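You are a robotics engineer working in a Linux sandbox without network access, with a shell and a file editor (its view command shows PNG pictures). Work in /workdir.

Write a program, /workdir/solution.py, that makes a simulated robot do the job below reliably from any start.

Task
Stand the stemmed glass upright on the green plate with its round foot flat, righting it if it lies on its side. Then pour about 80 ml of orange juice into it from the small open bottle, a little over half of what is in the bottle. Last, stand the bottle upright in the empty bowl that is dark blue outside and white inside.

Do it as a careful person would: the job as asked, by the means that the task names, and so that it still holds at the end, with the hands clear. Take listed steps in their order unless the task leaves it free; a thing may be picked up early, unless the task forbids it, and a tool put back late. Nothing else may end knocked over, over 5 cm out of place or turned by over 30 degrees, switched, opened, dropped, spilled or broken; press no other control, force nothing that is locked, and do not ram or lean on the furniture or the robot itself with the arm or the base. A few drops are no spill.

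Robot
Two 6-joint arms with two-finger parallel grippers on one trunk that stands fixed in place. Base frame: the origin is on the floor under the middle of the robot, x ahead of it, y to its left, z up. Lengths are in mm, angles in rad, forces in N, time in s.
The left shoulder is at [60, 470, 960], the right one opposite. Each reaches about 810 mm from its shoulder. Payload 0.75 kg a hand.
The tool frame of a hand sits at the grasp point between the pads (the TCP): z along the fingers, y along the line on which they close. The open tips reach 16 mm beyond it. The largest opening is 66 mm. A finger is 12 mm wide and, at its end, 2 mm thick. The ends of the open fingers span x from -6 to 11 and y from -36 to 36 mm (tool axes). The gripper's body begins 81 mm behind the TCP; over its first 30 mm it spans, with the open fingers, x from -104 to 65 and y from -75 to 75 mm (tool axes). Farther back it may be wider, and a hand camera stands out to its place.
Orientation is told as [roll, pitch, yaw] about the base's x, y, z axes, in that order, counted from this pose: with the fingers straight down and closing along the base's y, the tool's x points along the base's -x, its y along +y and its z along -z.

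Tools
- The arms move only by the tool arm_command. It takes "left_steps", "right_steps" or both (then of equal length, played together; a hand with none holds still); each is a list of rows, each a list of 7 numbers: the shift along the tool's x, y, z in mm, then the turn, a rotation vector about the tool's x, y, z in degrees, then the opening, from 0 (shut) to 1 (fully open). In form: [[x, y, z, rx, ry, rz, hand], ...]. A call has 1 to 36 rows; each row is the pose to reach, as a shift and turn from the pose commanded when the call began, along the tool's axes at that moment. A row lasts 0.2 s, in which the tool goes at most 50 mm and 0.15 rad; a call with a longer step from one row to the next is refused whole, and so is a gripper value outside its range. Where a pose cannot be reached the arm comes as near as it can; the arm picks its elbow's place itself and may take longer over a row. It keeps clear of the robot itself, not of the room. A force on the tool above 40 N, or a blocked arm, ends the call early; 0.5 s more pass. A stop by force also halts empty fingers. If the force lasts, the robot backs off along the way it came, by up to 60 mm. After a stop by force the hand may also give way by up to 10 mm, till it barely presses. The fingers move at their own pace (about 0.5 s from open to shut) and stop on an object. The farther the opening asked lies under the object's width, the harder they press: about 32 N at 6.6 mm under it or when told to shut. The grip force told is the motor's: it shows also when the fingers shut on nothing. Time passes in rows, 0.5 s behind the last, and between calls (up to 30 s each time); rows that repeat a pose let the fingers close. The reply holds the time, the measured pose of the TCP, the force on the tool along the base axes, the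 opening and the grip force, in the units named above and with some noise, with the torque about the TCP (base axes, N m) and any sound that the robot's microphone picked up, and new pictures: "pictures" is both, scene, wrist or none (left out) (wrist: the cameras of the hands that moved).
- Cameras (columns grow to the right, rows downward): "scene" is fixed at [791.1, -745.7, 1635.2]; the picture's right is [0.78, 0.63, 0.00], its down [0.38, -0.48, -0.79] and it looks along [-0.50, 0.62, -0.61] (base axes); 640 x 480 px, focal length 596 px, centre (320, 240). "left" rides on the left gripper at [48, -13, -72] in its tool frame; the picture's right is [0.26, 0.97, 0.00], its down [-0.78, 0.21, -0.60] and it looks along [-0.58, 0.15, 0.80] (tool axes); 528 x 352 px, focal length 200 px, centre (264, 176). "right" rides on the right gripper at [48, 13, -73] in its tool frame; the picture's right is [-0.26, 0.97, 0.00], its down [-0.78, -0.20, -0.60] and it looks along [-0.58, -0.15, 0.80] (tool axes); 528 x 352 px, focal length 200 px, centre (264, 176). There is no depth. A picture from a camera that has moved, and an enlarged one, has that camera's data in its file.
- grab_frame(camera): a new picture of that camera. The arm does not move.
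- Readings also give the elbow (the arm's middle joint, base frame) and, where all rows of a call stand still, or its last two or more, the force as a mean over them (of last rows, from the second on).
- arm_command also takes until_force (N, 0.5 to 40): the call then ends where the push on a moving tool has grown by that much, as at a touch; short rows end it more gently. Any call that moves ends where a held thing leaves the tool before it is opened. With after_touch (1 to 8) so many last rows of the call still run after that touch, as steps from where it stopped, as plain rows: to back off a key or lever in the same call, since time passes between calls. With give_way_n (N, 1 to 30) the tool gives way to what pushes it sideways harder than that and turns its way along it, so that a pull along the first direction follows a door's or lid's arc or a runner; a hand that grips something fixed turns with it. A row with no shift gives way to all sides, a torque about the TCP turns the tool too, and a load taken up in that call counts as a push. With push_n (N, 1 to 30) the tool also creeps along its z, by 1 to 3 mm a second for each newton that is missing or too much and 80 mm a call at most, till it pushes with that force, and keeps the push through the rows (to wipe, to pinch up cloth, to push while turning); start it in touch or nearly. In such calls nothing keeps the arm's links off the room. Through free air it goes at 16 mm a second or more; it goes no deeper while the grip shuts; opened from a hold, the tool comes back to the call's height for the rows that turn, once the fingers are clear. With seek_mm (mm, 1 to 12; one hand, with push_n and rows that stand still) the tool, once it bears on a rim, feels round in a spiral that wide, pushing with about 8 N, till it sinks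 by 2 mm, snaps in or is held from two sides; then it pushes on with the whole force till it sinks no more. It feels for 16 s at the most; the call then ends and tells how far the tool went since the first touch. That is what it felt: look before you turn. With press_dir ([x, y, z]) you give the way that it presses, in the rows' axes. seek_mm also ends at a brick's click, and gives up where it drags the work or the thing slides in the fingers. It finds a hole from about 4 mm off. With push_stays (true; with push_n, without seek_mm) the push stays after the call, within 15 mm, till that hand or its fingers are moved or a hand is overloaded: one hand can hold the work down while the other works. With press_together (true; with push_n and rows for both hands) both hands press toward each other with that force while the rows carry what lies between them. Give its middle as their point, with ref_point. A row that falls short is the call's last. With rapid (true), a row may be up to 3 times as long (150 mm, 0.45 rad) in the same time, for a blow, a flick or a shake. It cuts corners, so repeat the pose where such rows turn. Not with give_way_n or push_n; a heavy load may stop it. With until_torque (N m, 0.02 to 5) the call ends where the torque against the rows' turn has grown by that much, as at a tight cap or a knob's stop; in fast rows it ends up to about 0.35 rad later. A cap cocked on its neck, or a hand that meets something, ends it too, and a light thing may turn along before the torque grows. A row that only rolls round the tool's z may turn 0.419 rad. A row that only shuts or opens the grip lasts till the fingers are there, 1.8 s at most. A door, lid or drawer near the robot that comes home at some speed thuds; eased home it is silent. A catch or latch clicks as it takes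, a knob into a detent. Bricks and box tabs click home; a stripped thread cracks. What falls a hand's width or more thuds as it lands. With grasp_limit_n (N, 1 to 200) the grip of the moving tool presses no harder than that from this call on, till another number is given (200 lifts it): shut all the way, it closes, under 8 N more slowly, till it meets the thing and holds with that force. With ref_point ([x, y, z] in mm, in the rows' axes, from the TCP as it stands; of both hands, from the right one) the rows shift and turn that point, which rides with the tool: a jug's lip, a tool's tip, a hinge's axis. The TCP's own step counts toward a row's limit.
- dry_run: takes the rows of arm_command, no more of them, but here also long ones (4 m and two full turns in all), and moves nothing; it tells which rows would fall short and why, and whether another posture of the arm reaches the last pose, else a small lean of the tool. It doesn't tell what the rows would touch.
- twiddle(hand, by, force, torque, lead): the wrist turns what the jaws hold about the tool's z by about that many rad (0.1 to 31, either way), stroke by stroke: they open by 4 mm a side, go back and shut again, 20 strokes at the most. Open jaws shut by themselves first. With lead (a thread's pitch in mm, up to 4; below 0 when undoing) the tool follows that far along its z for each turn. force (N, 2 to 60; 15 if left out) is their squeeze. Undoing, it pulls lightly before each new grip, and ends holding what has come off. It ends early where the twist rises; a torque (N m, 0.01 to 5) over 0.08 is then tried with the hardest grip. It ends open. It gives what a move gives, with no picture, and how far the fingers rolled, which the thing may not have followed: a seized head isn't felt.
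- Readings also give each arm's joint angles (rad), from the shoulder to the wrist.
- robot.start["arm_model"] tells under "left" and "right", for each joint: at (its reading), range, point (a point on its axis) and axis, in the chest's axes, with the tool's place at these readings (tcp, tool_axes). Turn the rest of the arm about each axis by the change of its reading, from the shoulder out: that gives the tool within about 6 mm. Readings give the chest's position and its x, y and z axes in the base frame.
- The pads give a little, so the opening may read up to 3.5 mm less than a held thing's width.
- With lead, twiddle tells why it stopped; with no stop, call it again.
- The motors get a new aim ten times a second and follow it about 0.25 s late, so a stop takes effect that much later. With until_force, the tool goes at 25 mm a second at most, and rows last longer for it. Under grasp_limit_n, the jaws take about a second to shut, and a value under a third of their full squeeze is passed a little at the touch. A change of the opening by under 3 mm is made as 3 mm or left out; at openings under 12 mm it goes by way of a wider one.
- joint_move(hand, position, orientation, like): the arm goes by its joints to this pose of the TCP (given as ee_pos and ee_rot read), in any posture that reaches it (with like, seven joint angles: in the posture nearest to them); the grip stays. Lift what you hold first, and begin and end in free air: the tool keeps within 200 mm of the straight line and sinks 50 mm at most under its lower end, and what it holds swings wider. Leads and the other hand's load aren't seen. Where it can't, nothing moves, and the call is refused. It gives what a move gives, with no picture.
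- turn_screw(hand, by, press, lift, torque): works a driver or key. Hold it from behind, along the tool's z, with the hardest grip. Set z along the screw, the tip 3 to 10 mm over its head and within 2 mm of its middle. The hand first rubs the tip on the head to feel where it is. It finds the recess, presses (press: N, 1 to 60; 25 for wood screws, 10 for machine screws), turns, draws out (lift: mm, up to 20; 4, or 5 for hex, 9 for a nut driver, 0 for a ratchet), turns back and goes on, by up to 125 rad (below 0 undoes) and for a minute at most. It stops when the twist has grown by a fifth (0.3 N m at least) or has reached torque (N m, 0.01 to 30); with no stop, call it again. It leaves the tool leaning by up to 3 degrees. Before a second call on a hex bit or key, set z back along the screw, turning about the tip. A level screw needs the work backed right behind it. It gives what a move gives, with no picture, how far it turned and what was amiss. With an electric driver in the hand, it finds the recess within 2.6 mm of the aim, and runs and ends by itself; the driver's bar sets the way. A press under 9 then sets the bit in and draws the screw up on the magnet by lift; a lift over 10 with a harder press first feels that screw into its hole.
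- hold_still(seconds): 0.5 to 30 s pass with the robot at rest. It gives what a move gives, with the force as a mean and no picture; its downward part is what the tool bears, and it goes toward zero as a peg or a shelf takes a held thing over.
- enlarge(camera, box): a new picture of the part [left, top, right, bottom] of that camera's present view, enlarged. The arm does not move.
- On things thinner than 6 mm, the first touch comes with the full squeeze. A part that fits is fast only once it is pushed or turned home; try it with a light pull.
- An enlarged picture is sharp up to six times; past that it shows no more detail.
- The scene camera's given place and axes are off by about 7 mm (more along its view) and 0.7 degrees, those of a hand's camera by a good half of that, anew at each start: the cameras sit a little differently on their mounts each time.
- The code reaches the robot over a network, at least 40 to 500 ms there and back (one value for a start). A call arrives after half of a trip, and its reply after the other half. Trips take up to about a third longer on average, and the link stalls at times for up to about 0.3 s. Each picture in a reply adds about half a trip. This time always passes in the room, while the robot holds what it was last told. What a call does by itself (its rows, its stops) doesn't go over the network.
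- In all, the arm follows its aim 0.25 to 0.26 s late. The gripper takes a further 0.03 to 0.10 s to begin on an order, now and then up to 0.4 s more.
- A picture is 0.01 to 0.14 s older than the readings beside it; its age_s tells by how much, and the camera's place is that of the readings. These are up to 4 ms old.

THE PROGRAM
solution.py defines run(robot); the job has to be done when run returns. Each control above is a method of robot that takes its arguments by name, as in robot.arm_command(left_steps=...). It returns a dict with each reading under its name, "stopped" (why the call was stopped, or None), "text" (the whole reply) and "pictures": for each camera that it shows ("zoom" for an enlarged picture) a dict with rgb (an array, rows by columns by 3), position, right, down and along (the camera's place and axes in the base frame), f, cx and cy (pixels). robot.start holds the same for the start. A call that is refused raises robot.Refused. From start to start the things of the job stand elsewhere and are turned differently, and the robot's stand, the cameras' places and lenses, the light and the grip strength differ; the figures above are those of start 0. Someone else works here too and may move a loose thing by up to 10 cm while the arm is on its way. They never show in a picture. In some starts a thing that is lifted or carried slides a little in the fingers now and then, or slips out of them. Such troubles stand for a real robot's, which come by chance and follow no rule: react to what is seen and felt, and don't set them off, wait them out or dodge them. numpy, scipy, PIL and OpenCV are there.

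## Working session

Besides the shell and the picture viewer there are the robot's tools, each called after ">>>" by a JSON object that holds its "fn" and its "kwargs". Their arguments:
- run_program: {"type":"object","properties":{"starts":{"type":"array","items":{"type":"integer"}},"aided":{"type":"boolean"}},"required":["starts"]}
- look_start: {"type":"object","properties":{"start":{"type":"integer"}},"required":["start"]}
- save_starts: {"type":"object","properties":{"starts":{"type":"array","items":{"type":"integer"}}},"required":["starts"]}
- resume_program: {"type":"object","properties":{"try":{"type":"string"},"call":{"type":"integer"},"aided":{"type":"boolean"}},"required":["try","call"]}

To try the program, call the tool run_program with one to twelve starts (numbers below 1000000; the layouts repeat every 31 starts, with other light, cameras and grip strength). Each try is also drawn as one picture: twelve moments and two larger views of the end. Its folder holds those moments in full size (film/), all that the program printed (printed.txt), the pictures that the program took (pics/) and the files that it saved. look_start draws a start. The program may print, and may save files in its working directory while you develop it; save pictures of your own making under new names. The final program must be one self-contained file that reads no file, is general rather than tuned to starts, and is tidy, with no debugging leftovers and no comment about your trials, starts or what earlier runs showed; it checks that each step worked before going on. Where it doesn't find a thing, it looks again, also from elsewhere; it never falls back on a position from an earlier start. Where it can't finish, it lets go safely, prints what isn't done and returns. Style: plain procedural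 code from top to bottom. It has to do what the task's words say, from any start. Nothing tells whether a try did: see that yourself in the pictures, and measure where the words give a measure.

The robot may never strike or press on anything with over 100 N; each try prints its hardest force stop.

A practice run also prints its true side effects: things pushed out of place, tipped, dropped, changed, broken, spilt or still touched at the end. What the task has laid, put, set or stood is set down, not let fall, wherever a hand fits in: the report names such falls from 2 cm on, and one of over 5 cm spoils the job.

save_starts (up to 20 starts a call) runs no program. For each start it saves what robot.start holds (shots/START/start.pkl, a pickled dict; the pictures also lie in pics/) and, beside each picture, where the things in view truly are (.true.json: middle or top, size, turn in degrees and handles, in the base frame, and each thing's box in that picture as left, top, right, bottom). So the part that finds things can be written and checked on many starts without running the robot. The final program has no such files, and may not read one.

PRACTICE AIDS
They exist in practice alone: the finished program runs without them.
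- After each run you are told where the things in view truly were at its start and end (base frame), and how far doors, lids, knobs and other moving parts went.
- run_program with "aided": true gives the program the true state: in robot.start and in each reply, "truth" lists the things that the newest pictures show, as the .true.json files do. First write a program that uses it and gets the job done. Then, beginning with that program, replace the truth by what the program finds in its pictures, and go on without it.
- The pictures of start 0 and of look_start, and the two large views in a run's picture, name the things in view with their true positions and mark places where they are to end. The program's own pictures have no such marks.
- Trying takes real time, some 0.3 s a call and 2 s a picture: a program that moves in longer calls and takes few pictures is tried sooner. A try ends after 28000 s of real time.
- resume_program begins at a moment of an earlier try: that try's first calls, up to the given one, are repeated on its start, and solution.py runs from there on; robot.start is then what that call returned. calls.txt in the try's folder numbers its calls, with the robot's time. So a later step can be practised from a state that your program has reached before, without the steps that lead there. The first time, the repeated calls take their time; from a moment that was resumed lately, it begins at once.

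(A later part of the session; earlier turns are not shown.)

```bash
cd /workdir && cat src/a_base.py src/b_vision.py
```

```text
"""Stand a stemmed glass on a plate, pour 80 ml of juice into it, and stand the bottle in a bowl.

Lengths are in mm. A pose is a pair (position, 3 x 3 matrix of axes) in the base frame. The arms'
readings are some degrees off, so every fine move goes by what a camera sees relative to a hand,
or by what it sees of two things at once.
"""
from types import SimpleNamespace

import cv2
import numpy as np
from scipy.linalg import block_diag
from scipy.spatial.transform import Rotation

COUNTER = 900.0
WANTED_ML = 80.0
UP = np.array([0.0, 0.0, 1.0])
UNMOVED = (np.zeros(3), np.eye(3))
WORKSPACE = (np.array([450.0, 0.0, COUNTER]), 520.0)       # middle and radius of what the hands reach of the counter
TRIES = 10                                                 # how many troubles are worked round before giving up

# The robot.
HANDS = ("left", "right")
OTHER = {"left": "right", "right": "left"}
SHOULDERS = {"left": np.array([60.0, 470.0, 960.0]), "right": np.array([60.0, -470.0, 960.0])}
UPPER_ARM = (59.55, 300.0)                                 # the elbow's place: ahead of and above the shoulder
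FOREARM = 300.0
HAND_LENGTH = 199.7
LONGEST_SPAN = 582.0                                       # shoulder to wrist; a straighter arm feels forces that aren't there
RESTING = {"left": ((230, 300, 1170), 60), "right": ((230, -260, 1170), 10)}  # place and dip, clear of the counter
FINGERS_DOWN = np.diag([-1.0, 1.0, -1.0])
FINGER_END = np.array([(-12.0, 35.9, -20), (-0.9, 33.3, 16), (9.0, 33.6, 16), (18.1, 39.4, -15)])  # its corners, tool frame

# The things, each in its own frame: origin in the middle of its base, z along its axis.
GLASS_HEIGHT = 154.0
GLASS_RINGS = ((39.7, 0.8), (49.5, 110.0), (52.5, 153.3))  # radius and height of foot, bowl's base, rim
STEM = ((3.8, 22.0), (3.8, 92.0))                          # radius and height at both ends
GLASS_WALL = ((50.7, 116.0), (52.7, 149.0))
BOTTLE_HEIGHT = 127.5
BOTTLE_HALF_WIDTH = 23.8
BOTTLE_CHAMFER = 4.5
BOTTLE_SHOULDER = 94.0
BOTTLE_NECK = (18.2, 112.0)
BOTTLE_MOUTH = (16.0, 127.5)
JUICE_HALF_WIDTH = 23.2
JUICE_POWER = 3.2                                          # the cavity's section is a superellipse
JUICE_FLOOR = 2.5
ML_PER_MM = 1.92
LEVELS = range(14, 92, 6)                                  # the levels that a search begins with
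SPILLING = ((10, 20, 34, 50.5, 67.5, 81, 92), (95, 90, 85, 80, 75, 70, 64))  # juice levels, and the tilts at which they run over

# How far a fit may stray from its guess: mm along, across and above the line of sight, degrees
# about these three ways, mm of juice level. What a view can't tell is fixed.
FIXED = 1e-3
ANY_POSE = (20, 20, 20, 4, 4, 4, FIXED)
SIDE_ON = (20, 20, 20, 4, FIXED, 4, FIXED)
SHIFT_ONLY = (20, 20, 20, FIXED, FIXED, FIXED, FIXED)
POSE_AND_LEVEL = (20, 20, 20, 4, 4, 4, 12)
LEVEL_AT_REST = (8, 8, 5, 3, FIXED, 3, 24)

# The grasps: height on the thing, and how far the fingers dip while it is upright.
GLASS_GRIP, GLASS_DIP = 65.0, 15.0
LEAST_DIP = 11.0                                           # with less, the hand would meet the plate's rim
CARRY_GRIP, CARRY_DIP = 80.0, 52.0                         # the left hand on the bottle
POUR_GRIP, POUR_DIP = 34.0, 2.0                            # the right hand on the bottle
POUR_ASIDE, POUR_ABOVE = 98.0, 40.0                        # that grasp from the middle of the glass's rim, while pouring
POUR_BACK = 80.0                                           # how far the bottle is drawn back between helpings
HANDOVER = np.array([330.0, 100.0, 1050.0])                # the bottle's base when it changes hands
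HANDOVER_AZIMUTHS = {"left": -39.0, "right": 51.0}


# ---------------------------------------------------------------- geometry

def unit(v):
    return np.asarray(v, float) / np.linalg.norm(v, axis=-1, keepdims=True)


def turn(vector):
    return Rotation.from_rotvec(vector).as_matrix()


def turn_of(matrix):
    return Rotation.from_matrix(matrix).as_rotvec()


def angle(a, b):
    """Angle between two directions, in degrees."""
    return np.degrees(np.arccos(np.clip(unit(a) @ unit(b), -1, 1)))


def swing(a, b):
    """The smallest turn that takes direction a to direction b."""
    axis = np.cross(unit(a), unit(b))
    return turn(axis / max(np.linalg.norm(axis), 1e-9) * np.radians(angle(a, b)))


def heading(azimuth):
    return np.array([np.cos(np.radians(azimuth)), np.sin(np.radians(azimuth)), 0.0])


def azimuth_of(v):
    return np.degrees(np.arctan2(v[1], v[0]))


def level_distance(a, b):
    return np.hypot(a[0] - b[0], a[1] - b[1])


def yawed(azimuth):
    return turn(UP * np.radians(azimuth))


def compose(a, b):
    return a[0] + a[1] @ b[0], a[1] @ b[1]


def inverse(a):
    return -a[1].T @ a[0], a[1].T


# ---------------------------------------------------------------- pictures

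def axes_of(picture):
    return np.column_stack([picture["right"], picture["down"], picture["along"]])


def camera_of(picture):
    return np.array(picture["position"], float), axes_of(picture)


def seen_from(picture, camera):
    """The same picture with another pose of its camera."""
    return dict(picture, position=camera[0], right=camera[1][:, 0], down=camera[1][:, 1], along=camera[1][:, 2])


def sight_axes(picture, point):
    """The level way along the line of sight to a point, the one across it, and the vertical."""
    return yawed(azimuth_of(point - picture["position"]))


def project(picture, points):
    local = (points - picture["position"]) @ axes_of(picture)
    return local[..., :2] / np.maximum(local[..., 2:], 1.0) * picture["f"] + [picture["cx"] - 0.5, picture["cy"] - 0.5]


def pixels_per_mm(picture, point):
    return picture["f"] / max((point - picture["position"]) @ picture["along"], 1.0)


def in_picture(picture, pixels, margin=2):
    rows, columns = picture["rgb"].shape[:2]
    return (pixels >= margin).all(-1) & (pixels < [columns - margin, rows - margin]).all(-1)


def sample(image, pixels):
    grid = pixels.reshape(len(pixels), -1, 2).astype(np.float32)
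    values = cv2.remap(image, grid, None, cv2.INTER_LINEAR, borderMode=cv2.BORDER_REPLICATE)
    return values.reshape(pixels.shape[:-1] + (-1,))


def log_colours(picture, blur=0.8):
    return np.log(cv2.GaussianBlur(picture["rgb"].astype(np.float32), (0, 0), blur) + 10)


def ramp(values, low, high):
    return np.clip((values - low) / (high - low), 0, 1)


def orangeness(picture):
    """How much each pixel looks like juice. Below the horizon it has to outdo the wooden counter."""
    red, green, blue = cv2.split(log_colours(picture))
    rows, columns = np.indices(red.shape)
    rays = unit(np.dstack([columns - picture["cx"], rows - picture["cy"], np.full(red.shape, picture["f"])]))
    below = ramp(rays @ axes_of(picture)[2], -0.1, -0.3).astype(np.float32)
    hue = ramp(red - green, 0.1 + 0.1 * below, 0.25 + 0.15 * below) * ramp(red - green, 1.25, 1.05)
    return ramp(red - blue, 0.4, 0.65 + 0.95 * below) * hue * ramp(red, 4.15, 4.45)


def greenness(picture):
    red, green, blue = cv2.split(log_colours(picture))
    return ramp(green - red, -0.12, -0.04) * ramp(2 * green - red - blue, 0.04, 0.14) * ramp(green, 3.7, 4.1)


def whiteness(picture):
    red, green, blue = cv2.split(log_colours(picture))
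    return ramp(np.abs(red - blue), 0.6, 0.4) * ramp(2 * green - red - blue, 0.3, 0.2) * ramp(blue, 4.3, 4.8)


# ---------------------------------------------------------------- outlines
# An outline takes the camera's place and the vertical (both in the thing's frame) and the juice
# level. It gives points, their tangents, and how far each point rises with the level.

def ring(radius, height, count):
    a = np.linspace(0, 2 * np.pi, count, endpoint=False)
    out = np.column_stack([np.cos(a), np.sin(a), np.zeros(count)])
    return out * radius + UP * height, np.cross(UP, out), np.zeros(count)


def flanks(eye, low, high, count):
    """The two lines along which a round wall is seen from the side; low and high: radius, height."""
    aside = np.degrees(np.arccos(min(low[0] / max(np.hypot(*eye[:2]), 1e-6), 1.0)))
    points = [heading(azimuth_of(eye) + sign * aside) * radius + UP * z
              for sign in (-1, 1) for radius, z in np.linspace(low, high, count)]
    return np.array(points), np.tile(UP, (2 * count, 1)), np.zeros(2 * count)


def joined(*parts):
    return tuple(np.concatenate(field) for field in zip(*parts))


def glass_parts(eye):
    foot, base, rim = GLASS_RINGS
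    return ring(*foot, 48), flanks(eye, *STEM, 14), ring(*base, 60), joined(ring(*rim, 60), flanks(eye, *GLASS_WALL, 6))


def glass_outline(eye, up, level):
    return joined(*glass_parts(eye))


def juice_section(count):
    a = np.linspace(0, 2 * np.pi, count, endpoint=False)
    ray = np.column_stack([np.cos(a), np.sin(a), np.zeros(count)])
    points = JUICE_HALF_WIDTH * ray / (np.abs(ray) ** JUICE_POWER).sum(1, keepdims=True) ** (1 / JUICE_POWER)
    return points, unit(np.sign(ray) * np.abs(ray) ** (JUICE_POWER - 1))


def bottle_section():
    a, b = BOTTLE_HALF_WIDTH, BOTTLE_HALF_WIDTH - BOTTLE_CHAMFER
    side = np.array([(a, y, 0) for y in np.linspace(-b, b, 12)] + [((a + b) / 2, (a + b) / 2, 0)])
    out = np.array([(1, 0, 0)] * 12 + [unit((1, 1, 0))])
    quarters = [yawed(k * 90).T for k in range(4)]
    return np.vstack([side @ q for q in quarters]), np.vstack([out @ q for q in quarters])


def column(eye, section, normals, low, tops, rises):
    """What shows of an upright column: the near edge of its base, its two flanks, its top edge."""
    tangents = np.cross(UP, normals)
    floor, top = section + UP * low, section + np.outer(tops, UP)
    facing = ((eye - section) * normals).sum(1) > 0
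    on_top = facing | (eye[2] > tops.mean() + 15)
    parts = [(floor[facing], tangents[facing], np.zeros(facing.sum())),
             (top[on_top], unit(np.roll(top, -1, 0) - np.roll(top, 1, 0))[on_top], np.full(on_top.sum(), rises))]
    aside = np.cross(section - eye, eye)[:, 2] / np.linalg.norm((section - eye)[:, :2], axis=1)
    share = np.linspace(0.1, 0.9, 16)
    for i in (aside.argmin(), aside.argmax()):
        parts.append((floor[i] + np.outer(share, top[i] - floor[i]), np.tile(UP, (16, 1)), np.zeros(16)))
    return joined(*parts)


def juice_outline(eye, up, level):
    juice, normals = juice_section(88)
    return column(eye, juice, normals, JUICE_FLOOR, level - juice @ up / up[2], 1.0)


def bottle_outline(eye, up, level):
    """The bottle, about upright, with its juice."""
    wall, normals = bottle_section()
    return joined(column(eye, wall, normals, 1.0, np.full(len(wall), BOTTLE_SHOULDER), 0.0),
                  juice_outline(eye, up, level), ring(*BOTTLE_NECK, 30), ring(*BOTTLE_MOUTH, 30))


def fingers_outline(eye, up, level):
    """The ends of the open fingers as their hand's camera sees them, in the tool's frame."""
    parts = []
    for corners in (FINGER_END, FINGER_END * [1, -1, 1]):
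        for a, b, count in zip(corners, corners[1:], (16, 8, 16)):
            parts.append((np.linspace(a, b, count + 2)[1:-1], np.tile(unit(b - a), (count, 1)), np.zeros(count)))
    return joined(*parts)


def traced(picture, outline, pose, level):
    """An outline as a picture would show it: points (base frame), pixels, normals, rise."""
    position, axes = pose
    points, tangents, rise = outline((picture["position"] - position) @ axes, axes[2], level)
    points = position + points @ axes.T
    pixels = project(picture, points)
    along = project(picture, points + 0.1 * tangents @ axes.T) - pixels
    normals = unit(along[:, ::-1] * [-1, 1] + 1e-9)
    seen = in_picture(picture, pixels)
    return points[seen], pixels[seen], normals[seen], rise[seen], len(seen)


def edge_profiles(image, pixels, normals, reach):
    """The image's values and the strength of edges along an outline, at whole pixels to both sides of it."""
    across = np.arange(-reach - 3, reach + 4)[None, :, None, None] * normals[:, None, None]
    along = np.arange(-3, 4, 1.5)[None, None, :, None] * (normals[:, ::-1] * [-1, 1])[:, None, None]
    values = sample(image, pixels[:, None, None] + across + along).mean(2)
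    energy = (np.diff(values, axis=1) ** 2).mean(2)
    weights = (0.07, 0.17, 0.26, 0.26, 0.17, 0.07)
    return values[:, 3:-3], np.sqrt(sum(w * energy[:, k:k + 2 * reach + 1] for k, w in enumerate(weights)))


def fit_outline(picture, image, outline, pose, spread, reach, level=0.0, faint=0.02):
    """Moves a thing till its outline lies on the image's edges.

    Gives pose, level and the share of the outline that has an edge under it.
    """
    position, axes = pose
    sight = sight_axes(picture, position)
    ways = block_diag(sight, sight, 1)
    weight = ways / (np.array(spread, float) * [1, 1, 1, *np.radians([1, 1, 1]), 1]) ** 2 @ ways.T
    pivot = outline(UP * 1e3 + 500, UP, level)[0].mean(0) * UP
    strayed = np.zeros(7)
    scale = pixels_per_mm(picture, position + axes @ pivot)
    for width in np.geomspace(max(reach * scale, 2.5), 1.5, 14):
        points, pixels, normals, rise, _ = traced(picture, outline, (position, axes), level)
        if len(points) < 12:
            return (position, axes), level, 0.0
        span = int(2 * width) + 1
        offsets = np.arange(-span, span + 1)
        strength = edge_profiles(image, pixels, normals, span)[1]
        peaks = (strength[:, 1:-1] >= strength[:, :-2]) & (strength[:, 1:-1] > strength[:, 2:])
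        merit = np.pad(peaks, ((0, 0), (1, 1))) * strength ** 2 / (strength ** 2 + faint ** 2)
        best = np.clip((merit * np.exp(-0.5 * (offsets / width) ** 2)).argmax(1), 1, 2 * span - 1)
        index = np.arange(len(points))
        before, peak, after = (strength[index, best + k] for k in (-1, 0, 1))
        miss = offsets[best] + np.clip(0.5 * (before - after) / np.minimum(before - 2 * peak + after, -1e-9), -1, 1)
        centre = position + axes @ pivot
        slope = np.column_stack([((project(picture, points + 0.01 * e) - pixels) * normals).sum(1) * 100 for e in np.eye(3)])
        jacobian = np.column_stack([slope, np.cross(points - centre, slope), slope @ axes[:, 2] * rise])
        step = np.zeros(7)
        for softness in (1.0, 0.5, 0.35):
            trust = merit[index, best] / (1 + ((miss - jacobian @ step) / (softness * width + 0.3)) ** 2)
            trust /= (0.5 * width + 0.5) ** 2
            step = np.linalg.solve(jacobian.T * trust @ jacobian + weight, jacobian.T * trust @ miss - weight @ strayed)
        strayed += step
        axes = turn(step[3:6]) @ axes
        position = centre + step[:3] - axes @ pivot
        level += step[6]
    count = traced(picture, outline, (position, axes), level)[4]
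    return (position, axes), level, (merit[index, best] * np.exp(-0.5 * (miss / 1.2) ** 2)).sum() / count


# ---------------------------------------------------------------- finding things

def true_mount(picture, tool):
    """A hand camera's pose on its tool, put right by where it shows the ends of the open fingers."""
    mount = compose(inverse(tool), camera_of(picture))
    red = log_colours(picture)[..., 0]
    darkness = ramp(red - np.percentile(red, 20), 0.7, 0.4).astype(np.float32)
    spread = (4, 4, 4, 0.1, 0.1, 0.1, 1)
    fingers, _, match = fit_outline(seen_from(picture, mount), darkness, fingers_outline, UNMOVED, spread, 8, faint=0.08)
    return compose(inverse(fingers), mount) if match > 0.55 else mount


def edge_directions(picture, blur):
    """Per pixel, the direction across the edges near it, as a vector at the doubled angle.

    What a pixel shares with its wider surroundings, such as the grain of wood, is taken out.
    """
    image = log_colours(picture)
    image -= cv2.GaussianBlur(image, (0, 0), 3)
    gx, gy = (cv2.Sobel(image, cv2.CV_32F, a, 1 - a, scale=1 / 8) for a in (1, 0))
    xx, yy, xy = (cv2.GaussianBlur(v.mean(2), (0, 0), 1.2) for v in (gx * gx, gy * gy, gx * gy))
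    field = np.dstack([xx - yy, 2 * xy]) / (xx + yy + 3 * np.median(xx + yy))[..., None]
    return cv2.GaussianBlur(field, (0, 0), blur) - cv2.GaussianBlur(field, (0, 0), 4 * blur)


def offsets_within(radius, step, lifts=(0,)):
    steps = np.arange(-(radius // step), radius // step + 1) * step
    return np.array([(x, y, z) for x in steps for y in steps for z in lifts if np.hypot(x, y) <= radius])


def sample_shifted(picture, image, points, offsets):
    """An image's values at points (base frame), for each of many offsets of them."""
    camera = axes_of(picture)
    local = ((points - picture["position"]) @ camera).astype(np.float32) + (offsets @ camera).astype(np.float32)[:, None]
    pixels = local[..., :2] / np.maximum(local[..., 2:], 1) * np.float32(picture["f"])
    pixels += np.float32([picture["cx"] - 0.5, picture["cy"] - 0.5])
    return np.concatenate([cv2.remap(image, pixels[i:i + 30000], None, cv2.INTER_LINEAR) for i in range(0, len(pixels), 30000)])


def likeliest(guesses, offsets, grain, score, count):
    """Of all guesses (pose, level) at all offsets, those that score best and differ from each other."""
    found = []
    for pose, level in guesses:
        scores = score(pose, level)
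        for _ in range(max(2, count // len(guesses))):
            best = scores.argmax()
            found.append((scores[best], (pose[0] + offsets[best], pose[1]), level))
            scores[np.linalg.norm(offsets - offsets[best], axis=1) < 3 * grain] = -np.inf
    return [f[1:] for f in sorted(found, key=lambda f: -f[0])[:count]]


def edge_agreement(picture, field, outline, pose, level, offsets):
    """How well the picture's edges run along an outline, at each offset."""
    points, tangents, _ = outline((picture["position"] - pose[0]) @ pose[1], pose[1][2], level)
    points, tangents = pose[0] + points[::2] @ pose[1].T, tangents[::2] @ pose[1].T
    along = project(picture, points + 0.1 * tangents) - project(picture, points)
    doubled = 2 * np.arctan2(along[:, 0], -along[:, 1])
    values = sample_shifted(picture, field, points, offsets)
    return (values[..., 0] @ np.cos(doubled) + values[..., 1] @ np.sin(doubled)) / len(points)


def glass_match(picture, image, pose):
    """How clearly the glass shows at a pose, by its three weakest parts.

    Its edges stand out from what lies beside them, and it looks much the same on both their sides.
    """
    matches = []
    for part in glass_parts((picture["position"] - pose[0]) @ pose[1]):
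        _, pixels, normals, _, count = traced(picture, lambda *_: part, pose, 0)
        if len(pixels) == 0:
            matches.append(0.0)
            continue
        values, strength = edge_profiles(image, pixels, normals, 14)
        beside = (strength[:, :10] + strength[:, -10:]).mean(1) / 2 + 0.005
        step = np.sqrt(((values[:, 7:11] - values[:, -11:-7]).mean(1) ** 2).mean(1))
        standing_out = np.clip(np.log(strength[:, 13:16].max(1) / beside + 1e-6) / 0.8, -0.25, 1)
        matches.append((standing_out * ramp(step, 0.4, 0.2)).sum() / count)
    return np.mean(sorted(matches)[:3])


def search_glass(picture, guesses, offsets, grain, spread):
    """Pose, level and match of the glass's best fit, among guesses laid at all offsets."""
    field = edge_directions(picture, max(grain / 2 * pixels_per_mm(picture, guesses[0][0][0]), 0.8))
    starts = likeliest(guesses, offsets, grain, lambda p, l: edge_agreement(picture, field, glass_outline, p, l, offsets), 16)
    image = log_colours(picture)
    fits = [fit_outline(picture, image, glass_outline, pose, spread, grain, level)[:2] for pose, level in starts]
    return max(((pose, level, glass_match(picture, image, pose)) for pose, level in fits), key=lambda fit: fit[2])


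def juice_contrast(picture, colour, pose, level, offsets, margin):
    """How much more orange it is within the juice's silhouette than around it, at each offset."""
    section = juice_section(40)[0]
    body = pose[0] + np.vstack([section + UP * JUICE_FLOOR, section + UP * level]) @ pose[1].T
    hull = body[cv2.convexHull(project(picture, body).astype(np.float32), returnPoints=False)[:, 0]]
    hull = np.vstack([hull, hull[:1]])
    way = np.concatenate([[0], np.cumsum(np.linalg.norm(np.diff(project(picture, hull), axis=0), axis=1))])
    edge = np.column_stack([np.interp(np.linspace(0, way[-1], 48, endpoint=False), way, c) for c in hull.T])
    outward = unit(np.cross(np.roll(edge, -1, 0) - np.roll(edge, 1, 0), edge - picture["position"]))
    outward *= np.sign(((edge - edge.mean(0)) * outward).sum())
    inside = np.vstack([edge - margin * outward, (edge[::4] + edge.mean(0)) / 2])
    means = [sample_shifted(picture, colour, points, offsets).mean(1) for points in (inside, edge + margin * outward)]
    return means[0] - means[1]


def search_bottle(picture, guesses, offsets, grain, spread):
    """Pose, level and match of the bottle's best fit, among guesses laid at all offsets.

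    From below, the juice alone shows well, against the walls. From above, all edges count.
    """
    (base, _), level = guesses[0]
    blur = max(grain / 2 * pixels_per_mm(picture, base), 0.8)
    colour, field = orangeness(picture), edge_directions(picture, blur)
    blurred = cv2.GaussianBlur(colour, (0, 0), blur)
    from_below = picture["position"][2] < base[2] + level
    outline, image, faint = (juice_outline, colour, 0.1) if from_below else (bottle_outline, log_colours(picture), 0.03)

    def score(pose, level):
        edges = 0 if from_below else edge_agreement(picture, field, outline, pose, level, offsets)
        return juice_contrast(picture, blurred, pose, level, offsets, grain) + 1.5 * edges

    fits = []
    for pose, level in likeliest(guesses, offsets, grain, score, 10):
        pose, level, match = fit_outline(picture, image, outline, pose, spread, grain, level, faint)
        fits.append((pose, level, match + juice_contrast(picture, colour, pose, level, np.zeros((1, 3)), 3)[0] / 2))
    return max(fits, key=lambda fit: fit[2])


def juice_floor(picture, bottle):
    """The height on a bottle at which its juice begins, from close by: its side is purer in colour than its underside."""
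    heights = np.arange(-25, 35, 0.25)
    face = np.array([(-JUICE_HALF_WIDTH, y, 0) for y in range(-8, 9)]) + heights[:, None, None] * UP
    tint = np.median(sample(log_colours(picture), project(picture, bottle[0] + face @ bottle[1].T)) @ [1, 0, -1], axis=1)
    return heights[(tint > 0.75 * tint.max()).argmax()]


def dish_contrast(picture, colour, radius, centres):
    """How much more of a colour there is in a level disc than around it, for each of many centres."""
    inside = np.vstack([ring(radius * share, 0, count)[0] for share, count in ((0.25, 6), (0.55, 12), (0.85, 18))])
    means = [sample_shifted(picture, colour, centres[0] + points, centres - centres[0]).mean(1)
             for points in (inside, ring(radius * 1.25, 0, 24)[0])]
    return means[0] - means[1]


def find_dish(picture, dish, around, within, slack):
    """Pose of the plate or the bowl within some mm of a place, or None. slack: the camera's error in degrees."""
    def outline(*_):
        return ring(*dish.rim, 120)

    (radius, height), colour, image = dish.rim, dish.colour(picture), log_colours(picture)
    standing = (np.array([around[0], around[1], COUNTER]), np.eye(3))
    wide, near = offsets_within(within, radius / 8), offsets_within(36, 4, range(-24, 25, 8))
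    spots = likeliest([(standing, 0)], wide, radius / 3, lambda p, _: dish_contrast(picture, colour, radius, p[0] + UP * height + wide), 4)
    best, most = None, 0.0
    for spot, _ in spots:
        if dish_contrast(picture, colour, radius, spot[0][None] + UP * height)[0] < 0.2:
            continue
        field = edge_directions(picture, max(2 * pixels_per_mm(picture, spot[0]), 0.8))
        starts = likeliest([(spot, 0)], near, 4, lambda p, l: edge_agreement(picture, field, outline, p, l, near), 4)
        for start, reach in [(spot, 18)] + [(start, 6) for start, _ in starts]:
            pose, _, match = fit_outline(picture, image, outline, start, (25, 25, 20, slack, slack, 1, 1), reach, faint=0.05)
            contrast = dish_contrast(picture, colour, radius, pose[0][None] + pose[1][:, 2] * height)[0]
            if contrast > 0.2 and match > 0.45 and contrast * match ** 3 > most:
                best, most = pose, contrast * match ** 3
    return best


# The dishes: their colour inside, radius and height of the rim, height of the floor.
PLATE = SimpleNamespace(name="plate", colour=greenness, rim=(100.0, 19.0), floor=6.0)
BOWL = SimpleNamespace(name="bowl", colour=whiteness, rim=(75.0, 67.0), floor=8.0)

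# What is carried: its width in the fingers, its search, the least match of a fit that is believed,
# and what a camera tells of it from afar.
GLASS = SimpleNamespace(name="glass", height=GLASS_HEIGHT, width=2 * STEM[0][0],
                        search=search_glass, match=0.14, from_afar=ANY_POSE)
BOTTLE = SimpleNamespace(name="bottle", height=BOTTLE_HEIGHT, width=2 * BOTTLE_HALF_WIDTH,
                         search=search_bottle, match=0.42, from_afar=SIDE_ON)
```

```bash
cd /workdir && cat src/c_motion.py
```

```text
# ---------------------------------------------------------------- the arms

class Trouble(Exception):
    """A step did not work."""


def hand_axes(azimuth, dip):
    """Axes of a hand whose fingers point to an azimuth and dip below the level."""
    return Rotation.from_euler("ZY", [azimuth, dip - 90], degrees=True).as_matrix() @ FINGERS_DOWN


def bearing(hand, position):
    return azimuth_of(position - SHOULDERS[hand])


def facing(hand, position, dip):
    """The pose at a position in which the fingers point away from the shoulder."""
    return np.array(position, float), hand_axes(bearing(hand, position), dip)


def in_arm_plane(hand, pose):
    """The pose turned so that the fingers point away from the shoulder; the wrist can't lock there."""
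    return pose[0], yawed(bearing(hand, pose[0]) - azimuth_of(pose[1][:, 2])) @ pose[1]


def drawn_back(pose, distance):
    return pose[0] - pose[1][:, 2] * distance, pose[1]


def raised(pose, height):
    return pose[0] + UP * height, pose[1]


def posture(hand, pose):
    """The seven joint angles for a pose, with the forearm rolled least, or None if out of reach."""
    wrist = drawn_back(pose, HAND_LENGTH)[0] - SHOULDERS[hand]
    span, upper, crook = np.linalg.norm(wrist), np.hypot(*UPPER_ARM), np.arctan2(*UPPER_ARM)
    if not 110 < span < LONGEST_SPAN:
        return None
    waist = np.arctan2(wrist[1], wrist[0])
    shoulder = np.arccos(wrist[2] / span) - np.arccos((upper ** 2 + span ** 2 - FOREARM ** 2) / (2 * upper * span)) - crook
    elbow = np.pi - np.arccos((upper ** 2 + FOREARM ** 2 - span ** 2) / (2 * upper * FOREARM)) + crook
    forearm = turn(UP * waist) @ turn([0, shoulder + elbow - np.pi / 2, 0])
    rest = forearm.T @ pose[1] @ FINGERS_DOWN @ turn([0, np.pi / 2, 0])
    side = -1.0 if rest[2, 0] > 0 else 1.0
    roll, bend = np.arctan2(side * rest[1, 0], -side * rest[2, 0]), side * np.arccos(np.clip(rest[0, 0], -1, 1))
    rest = (turn([roll, 0, 0]) @ turn([0, bend, 0])).T @ rest
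    if not (-1.75 < shoulder < 1.17 and elbow < 3.0 and -1.75 < bend < 2.12):
        return None
    mirror = -1.0 if hand == "left" else 1.0
    return np.array([mirror * waist, shoulder, 0, elbow, mirror * roll, bend, mirror * np.arctan2(rest[2, 1], rest[1, 1])])


def first_in_reach(hand, ways):
    """The first of several ways, each a list of poses, that the arm can take whole."""
    for way in ways:
        if all(posture(hand, pose) is not None for pose in way):
            return way
    raise Trouble(f"a place lies beyond the {hand} arm's reach")


def hand_pose(reading, hand):
    axes = Rotation.from_euler("xyz", reading[hand + "_ee_rot"]).as_matrix() @ FINGERS_DOWN
    return np.array(reading[hand + "_ee_pos"], float), axes


def grip_width(rig, hand):
    return rig.reading[hand + "_grip_width"]


def take_reply(rig, hand, reply, aim):
    """Notes a move's readings and the pose that the arm now aims at."""
    rig.reading, rig.trim[hand], rig.unrest = reply, UNMOVED, max(rig.unrest, 0.7)
    failure = reply["stopped"] or ("out of reach" in reply["text"] and "out of reach")
    rig.aim[hand] = hand_pose(reply, hand) if failure else aim
    if failure:
        raise Trouble(f"the {hand} arm did not get through: {failure}")
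    if hand == rig.holder and grip_width(rig, hand) < 2.5:
        raise Trouble(f"the {rig.thing.name} has slipped out")


def follow(rig, hand, poses):
    """Moves a hand through poses, one every 0.2 s."""
    for first in range(0, len(poses), 36):
        part = poses[first:first + 36]
        steps = [compose(inverse(rig.aim[hand]), pose) for pose in part]
        rows = [[*map(float, shift), *map(float, np.degrees(turn_of(axes))), rig.opening[hand]] for shift, axes in steps]
        take_reply(rig, hand, rig.robot.arm_command(**{hand + "_steps": rows}), part[-1])


def eased(rows):
    """Shares of a way that starts and ends gently and is nowhere faster than that many even rows."""
    count = max(int(np.ceil(rows * np.pi / 2)), 1)
    return [*(0.5 - 0.5 * np.cos(np.pi * np.arange(1, count + 1) / count)), 1.0]


def glide(rig, hand, pose, speed=160.0):
    """Moves the hand's aim along a straight line to a pose."""
    position, axes = rig.aim[hand]
    shift, twist = pose[0] - position, turn_of(pose[1] @ axes.T)
    shares = eased(5 * max(np.linalg.norm(shift), 300 * np.linalg.norm(twist)) / speed)
    follow(rig, hand, [(position + shift * share, turn(twist * share) @ axes) for share in shares])


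def glide_in_reach(rig, hand, poses, speed):
    """Glides to the first of some poses that is in reach, if there is one."""
    for pose in poses:
        if posture(hand, pose) is not None:
            return glide(rig, hand, pose, speed)


def aim_for(rig, hand, pose):
    """The aim that brings the hand's reading to a pose, if it goes on trailing its aim as now.

    It leads by no more than sag and friction explain, so that the hand can't press hard on what it meets.
    """
    position, axes = hand_pose(rig.reading, hand)
    lead = np.clip(rig.aim[hand][0] - position, [-8, -8, 0], [8, 8, 36])
    twist = turn_of(axes.T @ rig.aim[hand][1])
    return pose[0] + lead, pose[1] @ turn(twist * min(1, 0.07 / (np.linalg.norm(twist) + 1e-9)))


def settle(rig, hand, pose, speed=80.0, plane=False, rounds=5):
    """Brings the hand's reading to a pose against the joints' friction, most exactly sideways."""
    for _ in range(rounds):
        shift, axes = compose(inverse(hand_pose(rig.reading, hand)), pose)
        if abs(shift[1]) < 1.5 and np.linalg.norm(shift) < 3.5 and np.linalg.norm(turn_of(axes)) < 0.025:
            return
        aim = aim_for(rig, hand, pose)
        glide(rig, hand, in_arm_plane(hand, aim) if plane else aim, speed)


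def travel(rig, hand, pose):
    """Takes a hand through free air to a pose: by its joints or, where it can't, along a straight line."""
    joints = posture(hand, first_in_reach(hand, [[pose]])[0])
    angles = Rotation.from_matrix(pose[1] @ FINGERS_DOWN).as_euler("xyz")
    try:
        reply = rig.robot.joint_move(hand=hand, position=pose[0].tolist(), orientation=angles.tolist(), like=joints.tolist())
    except rig.robot.Refused:
        return glide(rig, hand, pose)
    rig.unrest = 2.5
    take_reply(rig, hand, reply, pose)


def touch_down(rig, hand, height):
    """Lowers a hand in small steps till what it holds bears on something, at about a height of the hand.

    The touch shows in that the hand stays behind its aim. Friction does the same until it has begun to sink.
    """
    stalled, sinking = 0.0, False
    for _ in range(24):
        before = hand_pose(rig.reading, hand)[0][2]
        glide(rig, hand, raised(rig.aim[hand], -3))
        sunk = before - hand_pose(rig.reading, hand)[0][2]
        stalled, sinking = (0.0, True) if sunk > 2 else (stalled + 3 - sunk, sinking)
        if stalled >= (27 if not sinking else 4.5 if before < height + 6 else 11):
            return
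    raise Trouble("nothing was felt under the thing in the hand")


def rest(rig, hand):
    travel(rig, hand, facing(hand, *RESTING[hand]))


def set_grip(rig, hand, opening):
    rig.opening[hand] = opening
    follow(rig, hand, [rig.aim[hand]] * 4)


def come_to_rest(rig):
    """Waits while the soft arms creep after a move, which their readings don't show."""
    if rig.unrest:
        rig.reading, rig.unrest = rig.robot.hold_still(seconds=rig.unrest), 0.0


def look(rig, camera, middle, radius):
    """A new picture, enlarged to what lies within a radius of a point. The arms first come to rest."""
    view = rig.robot.start["pictures"][camera]
    if camera != "scene":
        come_to_rest(rig)
        view = seen_from(view, compose(rig.trim[camera], compose(hand_pose(rig.reading, camera), rig.mount[camera])))
    circle = ring(radius, 0, 16)[0]
    corners = project(view, middle + np.vstack([np.roll(circle, k, axis=1) for k in range(3)]))
    size = np.array(view["rgb"].shape[1::-1])
    low = np.clip(corners.min(0), 0, size - 60)
    high = np.clip(corners.max(0), low + 60, size)
    picture = rig.robot.enlarge(camera=camera, box=[*map(int, low), *map(int, high)])["pictures"]["zoom"]
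    return seen_from(picture, camera_of(view))
```

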